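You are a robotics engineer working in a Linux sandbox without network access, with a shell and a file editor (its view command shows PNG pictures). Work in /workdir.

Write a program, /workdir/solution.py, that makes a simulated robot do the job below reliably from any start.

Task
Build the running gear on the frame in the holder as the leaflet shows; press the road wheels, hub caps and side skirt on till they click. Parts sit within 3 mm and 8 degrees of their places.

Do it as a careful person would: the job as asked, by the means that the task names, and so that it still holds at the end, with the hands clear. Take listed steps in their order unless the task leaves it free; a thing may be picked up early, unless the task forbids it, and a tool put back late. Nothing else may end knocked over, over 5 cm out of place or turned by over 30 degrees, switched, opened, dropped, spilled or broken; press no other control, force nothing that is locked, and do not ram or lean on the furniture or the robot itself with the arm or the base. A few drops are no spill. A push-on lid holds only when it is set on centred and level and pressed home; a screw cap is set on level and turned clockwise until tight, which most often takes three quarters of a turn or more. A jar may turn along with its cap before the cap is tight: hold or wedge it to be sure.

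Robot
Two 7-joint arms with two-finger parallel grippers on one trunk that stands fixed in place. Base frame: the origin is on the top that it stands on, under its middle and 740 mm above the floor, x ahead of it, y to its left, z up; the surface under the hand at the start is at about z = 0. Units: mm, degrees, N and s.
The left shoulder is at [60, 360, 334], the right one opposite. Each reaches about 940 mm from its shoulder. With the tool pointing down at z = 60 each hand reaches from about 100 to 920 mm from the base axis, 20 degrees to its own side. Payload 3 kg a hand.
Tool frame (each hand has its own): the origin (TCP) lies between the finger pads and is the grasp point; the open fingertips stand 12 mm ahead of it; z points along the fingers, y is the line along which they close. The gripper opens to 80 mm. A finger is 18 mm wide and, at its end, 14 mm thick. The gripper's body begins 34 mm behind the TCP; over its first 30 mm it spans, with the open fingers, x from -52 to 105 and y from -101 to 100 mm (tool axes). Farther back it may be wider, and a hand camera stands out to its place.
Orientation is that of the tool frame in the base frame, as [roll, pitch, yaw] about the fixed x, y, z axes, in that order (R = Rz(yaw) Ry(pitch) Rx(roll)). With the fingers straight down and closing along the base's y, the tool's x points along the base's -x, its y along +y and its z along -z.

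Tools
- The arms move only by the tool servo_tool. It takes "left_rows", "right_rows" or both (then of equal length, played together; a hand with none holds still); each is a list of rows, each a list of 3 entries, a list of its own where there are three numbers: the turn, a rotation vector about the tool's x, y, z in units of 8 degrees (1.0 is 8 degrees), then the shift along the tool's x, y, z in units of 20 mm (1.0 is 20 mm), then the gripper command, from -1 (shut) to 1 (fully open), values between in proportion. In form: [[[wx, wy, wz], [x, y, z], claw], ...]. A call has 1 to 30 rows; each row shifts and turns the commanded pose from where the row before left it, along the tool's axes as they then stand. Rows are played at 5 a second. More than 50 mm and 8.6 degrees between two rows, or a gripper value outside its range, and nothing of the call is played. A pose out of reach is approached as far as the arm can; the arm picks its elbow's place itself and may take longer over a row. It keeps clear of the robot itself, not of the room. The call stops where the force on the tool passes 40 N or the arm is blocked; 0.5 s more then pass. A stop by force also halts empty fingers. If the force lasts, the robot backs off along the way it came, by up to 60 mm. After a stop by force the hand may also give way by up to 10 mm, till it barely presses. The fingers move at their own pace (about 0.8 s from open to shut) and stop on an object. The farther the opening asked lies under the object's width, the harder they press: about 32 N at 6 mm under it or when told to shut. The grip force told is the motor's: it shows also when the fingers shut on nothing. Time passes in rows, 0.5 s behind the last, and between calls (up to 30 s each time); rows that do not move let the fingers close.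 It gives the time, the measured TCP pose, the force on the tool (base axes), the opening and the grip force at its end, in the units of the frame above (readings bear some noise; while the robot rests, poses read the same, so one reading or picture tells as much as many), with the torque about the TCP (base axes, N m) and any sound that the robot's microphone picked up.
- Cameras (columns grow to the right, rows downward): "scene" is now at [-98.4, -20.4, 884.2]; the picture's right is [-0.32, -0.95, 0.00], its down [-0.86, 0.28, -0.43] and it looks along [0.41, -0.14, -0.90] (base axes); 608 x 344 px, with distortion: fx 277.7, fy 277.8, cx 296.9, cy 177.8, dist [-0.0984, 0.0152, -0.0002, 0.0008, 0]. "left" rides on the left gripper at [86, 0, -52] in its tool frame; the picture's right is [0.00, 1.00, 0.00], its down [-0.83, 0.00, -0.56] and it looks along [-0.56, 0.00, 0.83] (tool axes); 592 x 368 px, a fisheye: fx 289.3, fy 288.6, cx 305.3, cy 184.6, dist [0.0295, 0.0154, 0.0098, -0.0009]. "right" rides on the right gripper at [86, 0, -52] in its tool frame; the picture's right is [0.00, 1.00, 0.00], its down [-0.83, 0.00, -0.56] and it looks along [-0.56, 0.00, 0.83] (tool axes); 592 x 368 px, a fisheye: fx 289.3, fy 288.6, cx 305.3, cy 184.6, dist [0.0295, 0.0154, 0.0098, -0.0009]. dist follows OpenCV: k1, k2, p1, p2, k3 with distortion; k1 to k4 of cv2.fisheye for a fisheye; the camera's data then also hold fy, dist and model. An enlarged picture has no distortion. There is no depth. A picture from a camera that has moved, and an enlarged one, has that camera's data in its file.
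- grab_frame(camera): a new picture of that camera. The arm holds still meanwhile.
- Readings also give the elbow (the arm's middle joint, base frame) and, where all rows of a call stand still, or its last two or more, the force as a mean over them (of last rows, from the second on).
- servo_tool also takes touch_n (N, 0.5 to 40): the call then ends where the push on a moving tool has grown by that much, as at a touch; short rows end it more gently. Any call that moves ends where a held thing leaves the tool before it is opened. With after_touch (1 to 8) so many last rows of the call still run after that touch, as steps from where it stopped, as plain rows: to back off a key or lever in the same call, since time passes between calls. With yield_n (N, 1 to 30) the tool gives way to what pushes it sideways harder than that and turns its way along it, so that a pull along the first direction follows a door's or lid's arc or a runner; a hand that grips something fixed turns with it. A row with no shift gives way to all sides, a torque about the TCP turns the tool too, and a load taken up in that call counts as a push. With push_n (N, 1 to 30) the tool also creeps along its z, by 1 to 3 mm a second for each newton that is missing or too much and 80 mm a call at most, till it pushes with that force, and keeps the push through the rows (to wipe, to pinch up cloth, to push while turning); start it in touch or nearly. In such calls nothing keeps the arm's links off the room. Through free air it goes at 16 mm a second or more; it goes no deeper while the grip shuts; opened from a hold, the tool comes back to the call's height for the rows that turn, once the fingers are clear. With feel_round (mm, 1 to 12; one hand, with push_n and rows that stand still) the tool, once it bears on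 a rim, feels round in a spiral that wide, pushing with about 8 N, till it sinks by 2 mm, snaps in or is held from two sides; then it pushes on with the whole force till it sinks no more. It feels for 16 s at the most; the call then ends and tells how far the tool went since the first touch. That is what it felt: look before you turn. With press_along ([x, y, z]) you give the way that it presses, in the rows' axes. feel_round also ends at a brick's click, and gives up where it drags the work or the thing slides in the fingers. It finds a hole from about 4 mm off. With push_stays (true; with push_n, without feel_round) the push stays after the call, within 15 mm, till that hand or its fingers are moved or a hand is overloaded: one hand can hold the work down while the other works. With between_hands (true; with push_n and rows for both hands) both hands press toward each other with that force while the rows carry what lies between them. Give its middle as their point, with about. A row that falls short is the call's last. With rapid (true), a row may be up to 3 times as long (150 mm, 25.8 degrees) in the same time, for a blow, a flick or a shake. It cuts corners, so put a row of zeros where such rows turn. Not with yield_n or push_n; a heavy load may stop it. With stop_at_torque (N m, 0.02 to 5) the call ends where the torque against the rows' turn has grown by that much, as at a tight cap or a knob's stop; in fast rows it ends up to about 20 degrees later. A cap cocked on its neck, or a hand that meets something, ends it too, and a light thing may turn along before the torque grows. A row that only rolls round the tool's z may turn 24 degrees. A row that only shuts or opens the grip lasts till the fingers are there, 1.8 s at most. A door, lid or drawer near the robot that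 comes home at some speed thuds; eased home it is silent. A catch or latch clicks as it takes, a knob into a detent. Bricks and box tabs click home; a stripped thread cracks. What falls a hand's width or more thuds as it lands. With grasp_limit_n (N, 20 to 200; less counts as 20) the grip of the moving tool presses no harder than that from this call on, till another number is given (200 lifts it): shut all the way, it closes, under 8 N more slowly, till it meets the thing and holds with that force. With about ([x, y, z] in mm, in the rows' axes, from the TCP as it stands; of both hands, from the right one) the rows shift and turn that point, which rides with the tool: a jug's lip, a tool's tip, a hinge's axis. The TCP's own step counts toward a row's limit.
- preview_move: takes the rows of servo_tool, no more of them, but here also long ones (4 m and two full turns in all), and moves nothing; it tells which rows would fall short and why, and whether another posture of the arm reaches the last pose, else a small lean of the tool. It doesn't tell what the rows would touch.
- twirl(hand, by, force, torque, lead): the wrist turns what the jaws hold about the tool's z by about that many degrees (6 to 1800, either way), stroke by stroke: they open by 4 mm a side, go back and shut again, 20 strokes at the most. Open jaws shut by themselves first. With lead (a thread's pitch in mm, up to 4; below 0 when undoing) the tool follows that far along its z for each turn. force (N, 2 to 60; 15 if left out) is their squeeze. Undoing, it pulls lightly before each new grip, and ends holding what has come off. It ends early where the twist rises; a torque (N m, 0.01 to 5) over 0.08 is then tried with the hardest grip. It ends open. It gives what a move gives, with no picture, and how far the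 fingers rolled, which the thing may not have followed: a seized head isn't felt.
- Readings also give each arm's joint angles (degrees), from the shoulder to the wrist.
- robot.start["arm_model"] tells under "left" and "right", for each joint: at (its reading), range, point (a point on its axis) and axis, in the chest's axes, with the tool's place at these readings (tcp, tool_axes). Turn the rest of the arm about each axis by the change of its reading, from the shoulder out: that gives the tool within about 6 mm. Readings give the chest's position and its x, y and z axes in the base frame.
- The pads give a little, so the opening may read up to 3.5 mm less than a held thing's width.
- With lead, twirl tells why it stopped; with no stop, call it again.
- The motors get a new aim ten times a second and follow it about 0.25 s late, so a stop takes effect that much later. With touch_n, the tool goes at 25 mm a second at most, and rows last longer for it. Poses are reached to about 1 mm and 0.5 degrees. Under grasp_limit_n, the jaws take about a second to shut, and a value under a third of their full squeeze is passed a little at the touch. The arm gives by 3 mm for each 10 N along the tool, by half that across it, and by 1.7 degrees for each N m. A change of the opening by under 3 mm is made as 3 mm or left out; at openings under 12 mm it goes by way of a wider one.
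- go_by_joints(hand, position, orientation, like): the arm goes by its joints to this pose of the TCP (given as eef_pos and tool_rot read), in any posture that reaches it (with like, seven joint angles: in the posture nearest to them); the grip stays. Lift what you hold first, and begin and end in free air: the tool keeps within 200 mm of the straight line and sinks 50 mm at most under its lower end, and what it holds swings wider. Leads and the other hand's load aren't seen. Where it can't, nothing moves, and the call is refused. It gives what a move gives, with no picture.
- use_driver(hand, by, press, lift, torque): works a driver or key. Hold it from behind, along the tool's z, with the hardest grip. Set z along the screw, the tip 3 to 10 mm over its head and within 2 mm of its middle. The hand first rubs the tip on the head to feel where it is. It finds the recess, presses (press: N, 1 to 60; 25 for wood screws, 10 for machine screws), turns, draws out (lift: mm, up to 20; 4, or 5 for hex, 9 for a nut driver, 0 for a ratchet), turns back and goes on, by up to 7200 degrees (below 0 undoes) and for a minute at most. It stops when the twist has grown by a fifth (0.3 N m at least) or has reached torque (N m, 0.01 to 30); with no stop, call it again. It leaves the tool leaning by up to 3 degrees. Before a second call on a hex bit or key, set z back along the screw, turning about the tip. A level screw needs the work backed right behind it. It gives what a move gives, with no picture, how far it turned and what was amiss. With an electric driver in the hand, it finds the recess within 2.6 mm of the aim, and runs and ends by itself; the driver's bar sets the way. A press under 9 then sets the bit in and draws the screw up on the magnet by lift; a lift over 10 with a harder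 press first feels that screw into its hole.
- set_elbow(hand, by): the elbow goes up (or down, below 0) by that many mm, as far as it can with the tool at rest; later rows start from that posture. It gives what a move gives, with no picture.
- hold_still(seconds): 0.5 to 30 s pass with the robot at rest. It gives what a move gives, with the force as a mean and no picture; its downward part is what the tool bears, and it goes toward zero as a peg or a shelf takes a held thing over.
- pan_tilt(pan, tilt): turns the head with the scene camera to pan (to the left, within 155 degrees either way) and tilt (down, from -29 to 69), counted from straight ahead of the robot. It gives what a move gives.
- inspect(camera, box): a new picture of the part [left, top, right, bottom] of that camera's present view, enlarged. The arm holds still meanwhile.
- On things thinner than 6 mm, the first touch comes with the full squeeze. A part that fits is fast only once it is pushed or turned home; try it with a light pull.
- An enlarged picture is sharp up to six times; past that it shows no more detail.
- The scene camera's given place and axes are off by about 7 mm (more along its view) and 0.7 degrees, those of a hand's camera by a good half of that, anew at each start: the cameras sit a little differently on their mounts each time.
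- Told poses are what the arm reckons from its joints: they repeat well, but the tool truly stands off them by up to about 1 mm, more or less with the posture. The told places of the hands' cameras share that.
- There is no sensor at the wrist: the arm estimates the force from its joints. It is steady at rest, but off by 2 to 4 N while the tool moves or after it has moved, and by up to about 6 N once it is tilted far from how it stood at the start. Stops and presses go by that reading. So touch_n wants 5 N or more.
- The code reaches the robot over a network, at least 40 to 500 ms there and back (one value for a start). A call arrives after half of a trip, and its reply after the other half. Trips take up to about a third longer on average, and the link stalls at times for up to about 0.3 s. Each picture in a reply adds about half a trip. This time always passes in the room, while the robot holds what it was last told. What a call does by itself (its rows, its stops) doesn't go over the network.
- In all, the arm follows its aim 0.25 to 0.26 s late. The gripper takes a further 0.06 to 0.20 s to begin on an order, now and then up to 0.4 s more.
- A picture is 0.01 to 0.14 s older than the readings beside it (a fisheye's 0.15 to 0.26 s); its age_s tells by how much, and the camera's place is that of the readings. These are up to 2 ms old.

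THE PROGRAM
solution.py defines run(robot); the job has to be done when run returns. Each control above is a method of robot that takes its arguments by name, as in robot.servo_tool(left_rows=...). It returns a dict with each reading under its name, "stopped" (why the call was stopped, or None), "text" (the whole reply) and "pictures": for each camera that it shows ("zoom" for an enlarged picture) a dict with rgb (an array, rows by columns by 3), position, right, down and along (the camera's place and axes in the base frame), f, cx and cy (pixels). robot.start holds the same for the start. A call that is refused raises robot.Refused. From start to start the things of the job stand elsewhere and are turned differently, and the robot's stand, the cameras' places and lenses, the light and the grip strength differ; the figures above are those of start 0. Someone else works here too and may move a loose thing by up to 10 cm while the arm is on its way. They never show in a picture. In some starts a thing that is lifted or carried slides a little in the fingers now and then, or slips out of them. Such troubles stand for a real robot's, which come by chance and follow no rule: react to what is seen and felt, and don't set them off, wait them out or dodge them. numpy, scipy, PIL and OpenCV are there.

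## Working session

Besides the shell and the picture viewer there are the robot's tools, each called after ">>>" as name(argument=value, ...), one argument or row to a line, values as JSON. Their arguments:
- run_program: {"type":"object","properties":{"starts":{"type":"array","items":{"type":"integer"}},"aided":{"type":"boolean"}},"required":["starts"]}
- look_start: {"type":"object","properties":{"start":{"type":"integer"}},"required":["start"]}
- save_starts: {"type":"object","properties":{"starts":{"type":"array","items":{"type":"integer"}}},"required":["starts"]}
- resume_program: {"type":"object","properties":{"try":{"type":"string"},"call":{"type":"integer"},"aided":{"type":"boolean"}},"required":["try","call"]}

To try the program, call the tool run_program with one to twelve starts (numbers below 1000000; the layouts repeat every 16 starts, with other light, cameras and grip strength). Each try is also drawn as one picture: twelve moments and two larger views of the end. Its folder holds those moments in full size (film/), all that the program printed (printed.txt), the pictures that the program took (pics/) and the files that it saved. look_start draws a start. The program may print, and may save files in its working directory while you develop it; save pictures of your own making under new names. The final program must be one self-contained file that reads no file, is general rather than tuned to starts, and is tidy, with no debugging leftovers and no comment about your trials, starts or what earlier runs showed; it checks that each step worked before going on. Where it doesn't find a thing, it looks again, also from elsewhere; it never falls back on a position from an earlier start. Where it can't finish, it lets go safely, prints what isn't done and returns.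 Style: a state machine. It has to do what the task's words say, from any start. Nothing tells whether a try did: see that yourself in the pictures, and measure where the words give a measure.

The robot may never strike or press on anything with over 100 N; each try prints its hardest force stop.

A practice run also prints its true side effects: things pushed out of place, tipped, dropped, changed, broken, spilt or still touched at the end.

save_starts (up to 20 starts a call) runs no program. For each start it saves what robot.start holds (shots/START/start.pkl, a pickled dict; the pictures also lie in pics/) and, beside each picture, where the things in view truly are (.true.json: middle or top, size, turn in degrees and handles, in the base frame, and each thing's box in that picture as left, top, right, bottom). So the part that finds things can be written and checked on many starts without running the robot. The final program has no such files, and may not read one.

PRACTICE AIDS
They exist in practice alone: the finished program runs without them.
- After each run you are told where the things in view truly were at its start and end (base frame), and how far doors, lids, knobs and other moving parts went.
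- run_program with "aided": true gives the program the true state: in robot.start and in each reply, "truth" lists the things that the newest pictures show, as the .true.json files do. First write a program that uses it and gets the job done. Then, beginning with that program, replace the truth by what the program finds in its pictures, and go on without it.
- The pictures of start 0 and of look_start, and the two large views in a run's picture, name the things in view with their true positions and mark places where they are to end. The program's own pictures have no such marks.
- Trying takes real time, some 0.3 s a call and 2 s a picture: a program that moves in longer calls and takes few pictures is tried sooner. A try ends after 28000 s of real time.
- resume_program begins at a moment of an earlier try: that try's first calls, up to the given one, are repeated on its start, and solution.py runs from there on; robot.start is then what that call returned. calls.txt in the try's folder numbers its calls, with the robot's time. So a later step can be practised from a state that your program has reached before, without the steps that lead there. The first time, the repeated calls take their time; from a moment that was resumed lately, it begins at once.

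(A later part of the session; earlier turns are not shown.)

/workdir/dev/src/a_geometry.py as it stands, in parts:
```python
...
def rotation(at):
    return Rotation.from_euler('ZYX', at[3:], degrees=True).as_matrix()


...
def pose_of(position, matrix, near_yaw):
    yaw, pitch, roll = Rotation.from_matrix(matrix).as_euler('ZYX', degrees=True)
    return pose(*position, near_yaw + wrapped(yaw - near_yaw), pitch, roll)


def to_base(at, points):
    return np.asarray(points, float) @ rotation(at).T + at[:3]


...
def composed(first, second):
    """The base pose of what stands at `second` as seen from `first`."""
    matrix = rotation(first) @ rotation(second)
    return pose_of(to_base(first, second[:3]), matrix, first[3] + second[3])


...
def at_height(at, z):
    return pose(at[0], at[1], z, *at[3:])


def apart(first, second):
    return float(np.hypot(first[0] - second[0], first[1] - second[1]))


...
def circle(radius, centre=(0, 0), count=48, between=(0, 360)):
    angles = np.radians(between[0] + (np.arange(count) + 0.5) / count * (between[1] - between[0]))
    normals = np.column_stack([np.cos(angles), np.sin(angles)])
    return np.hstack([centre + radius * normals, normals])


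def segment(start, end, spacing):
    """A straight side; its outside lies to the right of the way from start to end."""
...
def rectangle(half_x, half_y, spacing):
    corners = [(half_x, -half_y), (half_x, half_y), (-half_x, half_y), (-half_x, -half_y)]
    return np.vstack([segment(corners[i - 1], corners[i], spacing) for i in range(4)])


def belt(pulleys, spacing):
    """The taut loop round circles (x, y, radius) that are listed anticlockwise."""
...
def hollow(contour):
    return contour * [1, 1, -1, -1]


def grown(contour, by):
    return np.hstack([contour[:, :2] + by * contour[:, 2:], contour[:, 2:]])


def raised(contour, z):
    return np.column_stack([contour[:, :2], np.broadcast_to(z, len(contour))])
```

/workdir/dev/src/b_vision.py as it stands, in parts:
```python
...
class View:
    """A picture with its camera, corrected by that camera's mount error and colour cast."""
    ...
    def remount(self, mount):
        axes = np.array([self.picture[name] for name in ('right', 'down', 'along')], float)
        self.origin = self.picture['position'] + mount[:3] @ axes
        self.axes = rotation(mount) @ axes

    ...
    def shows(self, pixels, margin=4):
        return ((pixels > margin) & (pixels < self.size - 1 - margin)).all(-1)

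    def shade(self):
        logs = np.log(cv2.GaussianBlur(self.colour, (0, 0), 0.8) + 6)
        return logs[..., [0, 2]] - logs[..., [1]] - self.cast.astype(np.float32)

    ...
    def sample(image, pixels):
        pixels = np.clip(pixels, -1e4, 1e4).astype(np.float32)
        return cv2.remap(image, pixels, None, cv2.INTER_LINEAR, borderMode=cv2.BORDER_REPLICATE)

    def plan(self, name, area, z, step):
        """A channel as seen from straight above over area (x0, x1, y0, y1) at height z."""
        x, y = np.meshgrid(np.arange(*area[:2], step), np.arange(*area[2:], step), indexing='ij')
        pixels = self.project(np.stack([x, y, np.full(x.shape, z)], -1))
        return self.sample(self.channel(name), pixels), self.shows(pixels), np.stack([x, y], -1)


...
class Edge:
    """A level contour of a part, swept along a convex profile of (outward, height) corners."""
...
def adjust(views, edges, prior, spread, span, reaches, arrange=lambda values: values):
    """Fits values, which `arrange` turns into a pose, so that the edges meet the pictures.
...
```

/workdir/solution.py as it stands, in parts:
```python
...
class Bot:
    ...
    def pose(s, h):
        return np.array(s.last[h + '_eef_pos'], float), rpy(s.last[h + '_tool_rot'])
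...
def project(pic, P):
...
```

View /workdir/pics/a.png

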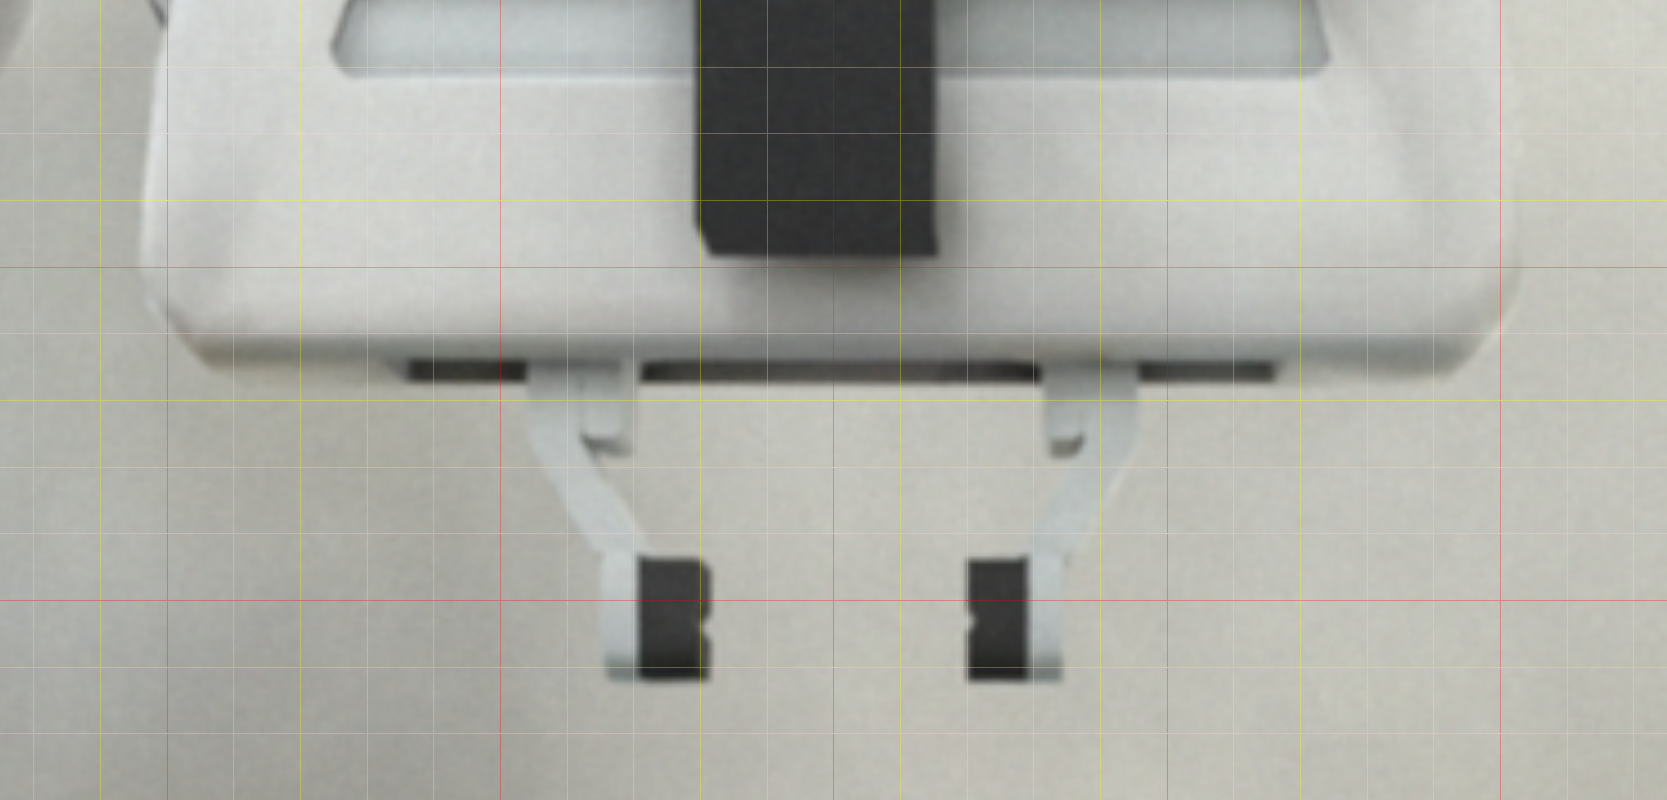

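```bash
cd /workdir/dev; cat > src/c_parts.py <<'E'


# ------------------------------------------------------------------ the kit

WHEEL_PINS = [(-11, y) for y in (-100, -60, -20, 20, 60, 100)]
IDLER_PIN, SPROCKET_PIN = (1, 139), (1, -139)
POSTS = [(29, 85), (29, -85)]
SKIRT_HOLES = [(9, 85), (9, -85)]
MAT_TOP, TRAY_FLOOR, PLATE_TOP = 2.0, 6.0, 13.0
WHEEL_PIN_TOP, END_PIN_TOP, POST_TOP = 26.2, 37.2, 42.0


@dataclass(eq=False)
class Kind:
    """The shape and looks of a thing.

    Its stencil names a channel and the distances from the outline at which that channel is
    high and at which it is low. Its turns are the yaws that the stencil can't tell apart.
    """
    name: str
    outline: np.ndarray
    height: float
    stencil: tuple
    edges: list
    turns: tuple = (0,)

    def __post_init__(self):
        self.width, self.length = np.ptp(self.outline[:, :2], axis=0)
        self.is_round = self.length < 1.1 * self.width


def flat(channel, contour, z):
    return Edge(channel, contour, ((0, z),))


def swing_arm(pin):
    """The light arm that is moulded on the frame beside a road wheel's pin."""
    corners = [(8.5, -2.45, 0), (18.9, -2.45, 0), (18.9, 2.45, 0), (8.5, 2.45, 0)]
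    corners = to_base(pose(*pin, yaw=40.3), corners)[:, :2]
    return np.vstack([segment(corners[i], corners[i + 1], 2) for i in range(3)])


def tooth(yaw):
    corners = [(12.1, -1.7, 0), (13.8, -1.4, 0), (13.8, 1.4, 0), (12.1, 1.7, 0)]
    corners = to_base(pose(yaw=yaw), corners)[:, :2]
    return np.vstack([segment(corners[i], corners[i + 1], 2) for i in range(3)])


def track_loop(thickness, spacing):
    """The track's inner face, or the loop that lies that thickness outside it."""
    pulleys = [(7, -139, 15), (7, 139, 15), (-5, 100, 17), (-5, -100, 17)]
    return belt([(x, y, radius + thickness) for x, y, radius in pulleys], spacing)


PLATE = rectangle(36.9, 164.8, 8)
FRAME = Kind('frame', PLATE, PLATE_TOP, ('tan', (-25, -15, -6), (5, 10, 18)), [
    flat('light', PLATE, PLATE_TOP),
    flat('light', np.vstack([swing_arm(pin) for pin in WHEEL_PINS]), 13.6),
    flat('light', np.vstack([circle(1.8, pin, 6) for pin in WHEEL_PINS]), WHEEL_PIN_TOP),
], turns=(0, 180))

WHEEL = Kind('road wheel', circle(16), 16, ('light', (-12, -9, -6), (-1.5,)), [
    flat('light', circle(13.0), 16),
])

IDLER = Kind('idler', circle(14), 16, ('olive', (-8, -5, -2), (10, 14)), [
    Edge('olive', circle(14), ((-1, 16), (0, 15), (0, 1), (-1, 0))),
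    flat('light', hollow(circle(3.4, count=16)), 16),
])

SPROCKET = Kind('sprocket', circle(14), 16, ('steel', (-7, -4), (10, 14)), [
    flat('light', hollow(circle(4.9, count=36)), 16),
    flat('light', np.vstack([tooth(yaw) for yaw in range(0, 360, 30)]), 15.4),
], turns=(-10, -5, 0, 5, 10, 15))

CAP = Kind('hub cap', circle(7.5), 11, ('red', (-5, -2), (9,)), [
    Edge('red', circle(7.5), ((-7, 11), (-3.5, 10.5), (0, 9.2), (0, 0))),
])

TRACK = Kind('track', track_loop(4.5, 6), 18, ('dark', (-2.5,), (-20, 14)), [
    Edge('dark', hollow(track_loop(0, 5)), ((0, 18), (0, 0))),
    Edge('dark', track_loop(4.2, 10), ((0, 18), (0, 0))),
], turns=(0, 180))

SKIRT = Kind('side skirt', rectangle(17, 118, 5), 9, ('tan', (-3, -8), (7, 12)), [
    Edge('tan', rectangle(17, 118, 5), ((0, 9), (0, 0))),
    flat('light', np.vstack([hollow(circle(3.75, hole, 20)) for hole in SKIRT_HOLES]), 9),
], turns=(0, 180))

TRAY = Kind('tray', rectangle(135, 85, 6)[:, [1, 0, 3, 2]], 11, ('blue', (-12, -20), (12, 20)), [
    Edge('blue', rectangle(85, 135, 10), ((0, 11), (0, 4))),
])

# The leaflet is known by the foot of its face, which leans back.
LEAFLET_LEAN, LEAFLET_TOP = 0.53, 265
LEAFLET = Kind('leaflet', rectangle(30, 210, 10), 0, ('steel', (-10, -20), (14, 22)), [
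    flat('steel', segment((-30, 200), (-30, -200), 8), 0),
])

ROUND_KINDS = (WHEEL, IDLER, SPROCKET, CAP)


# ------------------------------------------------------------------ finding things

def likely_places(view, kind, area, floor, count):
    """The best few poses of the kind's stencil within the area, taken to lie on that floor."""
    step = 1.5 if kind.is_round else 3.0
    channel, highs, lows = kind.stencil
    image, shown, places = view.plan(channel, area, floor + kind.height, step)
    if not shown.any():
        return []
    image = cv2.GaussianBlur(np.where(shown, image, np.median(image[shown])), (0, 0), 0.7)
    half = int((np.hypot(kind.width, kind.length) / 2 + 1.5 * max(lows)) / step) + 2
    yaws = [0] if kind.is_round else range(-90, 90, 3)
    scores = []
    for yaw in yaws:
        kernel = np.zeros((2 * half + 1, 2 * half + 1), np.float32)
        for distances, sign in ((highs, 1), (lows, -1)):
            points = np.vstack([raised(grown(kind.outline, by), 0) for by in distances])
            cells = np.rint(to_base(pose(yaw=yaw), points)[:, :2] / step).astype(int) + half
            np.add.at(kernel, tuple(cells.T), sign / len(cells))
        scores.append(cv2.filter2D(image, -1, kernel, borderType=cv2.BORDER_REPLICATE))
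    score, turn, found = np.max(scores, 0), np.argmax(scores, 0), []
    while len(found) < count and score.max() > 0.15:
        cell = np.unravel_index(score.argmax(), score.shape)
        found.append(pose(*places[cell], floor, yaws[turn[cell]]))
        score[np.linalg.norm(places - places[cell], axis=-1) < 0.8 * kind.width] = 0
    return found


def lowered(view, kind, at, floor):
    """The pose on that floor at which the thing's top shows where it does at `at`."""
    top = at[:3] + (0, 0, kind.height)
    top = top + (top - view.origin) * (floor - at[2]) / (top[2] - view.origin[2])
    return pose(top[0], top[1], floor, *at[3:])


def fit_thing(view, kind, guess, spread, span, turns=None, arrange=lambda values: values):
    """The best of the fits that begin at the guess, turned each way that it may lie."""
    reaches = (2, 1, 0.5, 0.3) if kind.is_round else (5, 3, 1.5, 0.8, 0.5)
    spread = np.multiply(spread, [1, 1, 1, len(kind.turns) > 1 or not kind.is_round, 1, 1])
    fits = [adjust([view], kind.edges, guess + pose(yaw=turn), spread, span, reaches, arrange)
            for turn in turns or kind.turns]
    return max(fits, key=lambda fit: fit[1])


def find(view, kind, area, floor_at, count, least=0.5):
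    """Poses of the things of a kind that lie in the area, the best seen first."""
    found = []
    for place in likely_places(view, kind, area, floor_at(None), count):
        guess = lowered(view, kind, place, floor_at(place))
        at, support, in_view = fit_thing(view, kind, guess, (20, 20, 1.5, 6, 0, 0), 5)
        if support > least and in_view > 0.5:
            found.append((support, at))
    kept = []
    for _, at in sorted(found, key=lambda fit: -fit[0]):
        if all(apart(at, other) > 0.8 * kind.width for other in kept):
            kept.append(at)
    return kept


def colour_cast(view, frame):
    """The camera's colour cast, as the frame's plate shows it."""
    pixels = view.project(to_base(frame, raised(grown(PLATE, -12), PLATE_TOP)))
    shades = view.sample(view.shade(), pixels[None, view.shows(pixels)])[0]
    return view.cast + np.median(shades, 0) - PLATE_SHADE


def calibrate(pictures, frame, frame_spread, mount_spread):
    """Fits the frame's pose and the camera's mount error to pictures of the bare frame."""
    views = [View(picture) for picture in pictures]

    def arrange(values):
        for view in views:
            view.remount(values[6:])
        return values[:6]

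    values, support, _ = adjust(views, FRAME.edges, np.r_[frame, np.zeros(6)],
                                np.r_[frame_spread, mount_spread], 25, (5, 4, 3, 2, 1, 0.5, 0.5), arrange)
    cast = np.mean([colour_cast(view, values[:6]) for view in views], 0)
    return values[:6], values[6:], cast, support
E
cat > src/d_arm.py <<'E'


# ------------------------------------------------------------------ the arms

TOOL_DOWN = np.diag([-1.0, 1.0, -1.0])
FINGERTIP = 12.0
GIVE = 0.33  # mm that the arm yields along the tool for each N


class Arm:
    """One arm. In its hand's frame z is up, the fingers close along y, and the camera is at -x."""

    def __init__(self, robot, name):
        self.robot, self.name = robot, name
        self.side = 1 if name == 'left' else -1
        shoulder = robot.start['arm_model'][name]['point'][0]
        self.base = np.add(robot.start['chest position'], shoulder)[:2]
        self.aim = pose()
        self.read(robot.start)
        self.aim, self.opening = self.at.copy(), self.gap
        self.mount, self.cast, self.frame = np.zeros(6), np.zeros(2), None
        self.clicks = 0

    def read(self, reply):
        tool = Rotation.from_euler('xyz', reply[self.name + '_tool_rot'], degrees=True)
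        self.at = pose_of(reply[self.name + '_eef_pos'], tool.as_matrix() @ TOOL_DOWN, self.aim[3])
        self.gap = reply[self.name + '_finger_gap']

    def rows(self, stops, pace, swing):
        """Rows that lead from the present aim through the stops in straight lines."""
        rows, here = [], self.aim
        for stop in stops:
            way = stop - here
            count = max(1, np.linalg.norm(way[:3]) / pace, np.linalg.norm(way[3:]) / swing)
            for step in np.linspace(here, stop, int(np.ceil(count)) + 1)[1:]:
                axes = rotation(here) @ TOOL_DOWN
                turn = Rotation.from_matrix(axes.T @ rotation(step) @ TOOL_DOWN)
                rows.append([(turn.as_rotvec(degrees=True) / 8).tolist(),
                             ((step - here)[:3] @ axes / 20).tolist(), self.opening / 40 - 1])
                here = step
        return rows

    def play(self, rows, **options):
        for first in range(0, len(rows), 30):
            reply = self.robot.servo_tool(**{self.name + '_rows': rows[first:first + 30]}, **options)
            self.clicks += 'snap' in str(reply.get('heard'))
            if reply['stopped']:
                break
        return reply

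    def go(self, *stops, pace=45.0, swing=8.0, rest=1, **options):
        """Moves through the stops, and tells whether nothing stopped the hand on the way."""
        moving = np.ptp([self.aim, *stops], axis=0) > 1e-6
        reply = self.play(self.rows([*stops] + [stops[-1]] * rest, pace, swing), **options)
        self.aim = stops[-1].copy()
        self.read(reply)
        astray = np.abs(self.at - self.aim) > (3, 3, 4, 1, 1, 1)
        if reply['stopped']:
            astray |= moving
        self.aim[astray] = self.at[astray]
        return not reply['stopped']

    def rise_to(self, z, **options):
        return self.go(at_height(self.aim, z), **options)

    def touch_down(self, z, force=7.0, pace=3.0):
        """Goes down to z or until it touches something, and tells whether it did touch."""
        return not self.rise_to(z, pace=pace, rest=0, touch_n=force)

    def settle(self, goal, tolerance):
        """Steers the hand to where it reads the goal; its joints stick by about a millimetre."""
        for _ in range(5):
            miss = goal - self.at
            if (np.abs(miss) <= tolerance).all():
                break
            self.go(self.aim + miss * (np.abs(miss) > np.divide(tolerance, 2)))

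    def press(self, force, *stops, rest=8, **options):
        """Pushes down with a force, through any stops, and then takes the push off again."""
        end = stops[-1] if stops else self.aim
        reply = self.play(self.rows([*stops] + [end] * rest, 4.0, 1.0), push_n=force, **options)
        self.aim = end.copy()
        self.read(reply)
        if reply['stopped'] or 'feel_round' in options:
            self.aim[:2] = self.at[:2]
        depth = self.at[2]
        self.aim[2] = depth - GIVE * max(0.0, reply[self.name + '_force'][2])
        self.rise_to(depth, pace=5.0, rest=0)
        return depth

    def grip(self, opening):
        self.opening = opening
        self.read(self.play(self.rows([self.aim], 1.0, 1.0)))

    def reaches(self, *stops):
        rows = self.rows(stops, 400.0, 60.0)
        return 'every row is in reach' in self.robot.preview_move(**{self.name + '_rows': rows})['text']

    def picture(self):
        return self.robot.grab_frame(camera=self.name)['pictures'][self.name]

    def view(self):
        return View(self.picture(), self.mount, self.cast)

    def close_view(self, box):
        picture = self.robot.inspect(camera=self.name, box=[int(side) for side in box])
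        return View(picture['pictures']['zoom'], self.mount, self.cast)
E
cat > e7.py <<'E'
def run(robot):
    arms=[Arm(robot,n) for n in ('left','right')]
    def park(a): a.go(pose(400,380*a.side,450,-90*a.side if a.frame is not None else 0))
    for a in arms: park(a)
    r=robot.pan_tilt(pan=0,tilt=62); print(r.keys())
    pic=robot.grab_frame(camera='scene'); T=pic['truth']; pic=pic['pictures']['scene']
    fr=[t for t in T if 'frame' in t['name']][0]['centre']
    v=View(pic)
    f=likely_places(v,FRAME,(100,700,-500,500),0,2); print('frame seeds',f,fr)
    frame=pose(fr[0]+5,fr[1]-5)
    for s in (1,-1):
        px=v.project(np.array([[x,fr[1]+s*y,10.] for x in (70,620) for y in (-60,560)]))
        lo=np.maximum(px.min(0),0); hi=np.minimum(px.max(0),v.size)
        z=robot.inspect(camera='scene',box=[int(b) for b in (*lo,*hi)])['pictures']['zoom']; print(lo,hi,z['rgb'].shape,z['f'])
    for a in arms:
        pics=[]
        for at in (pose(10,0,150,0),pose(-11,100*a.side,90,-90*a.side),pose(-11,-70*a.side,90,-90*a.side)):
            a.go(composed(frame,at),rest=2); pics.append(a.picture())
        a.frame,a.mount,a.cast,s=calibrate(pics,frame,(30,30,.5,3,0,0),(5,5,8,.5,.5,.5))
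        print(a.name,np.round(a.frame,2),np.round(a.mount,2),np.round(a.cast,2),s)
        if a.side==1: park(a)
E
cat src/[a-d]_*.py e7.py > ../solution.py
```

```text
(no output)
```

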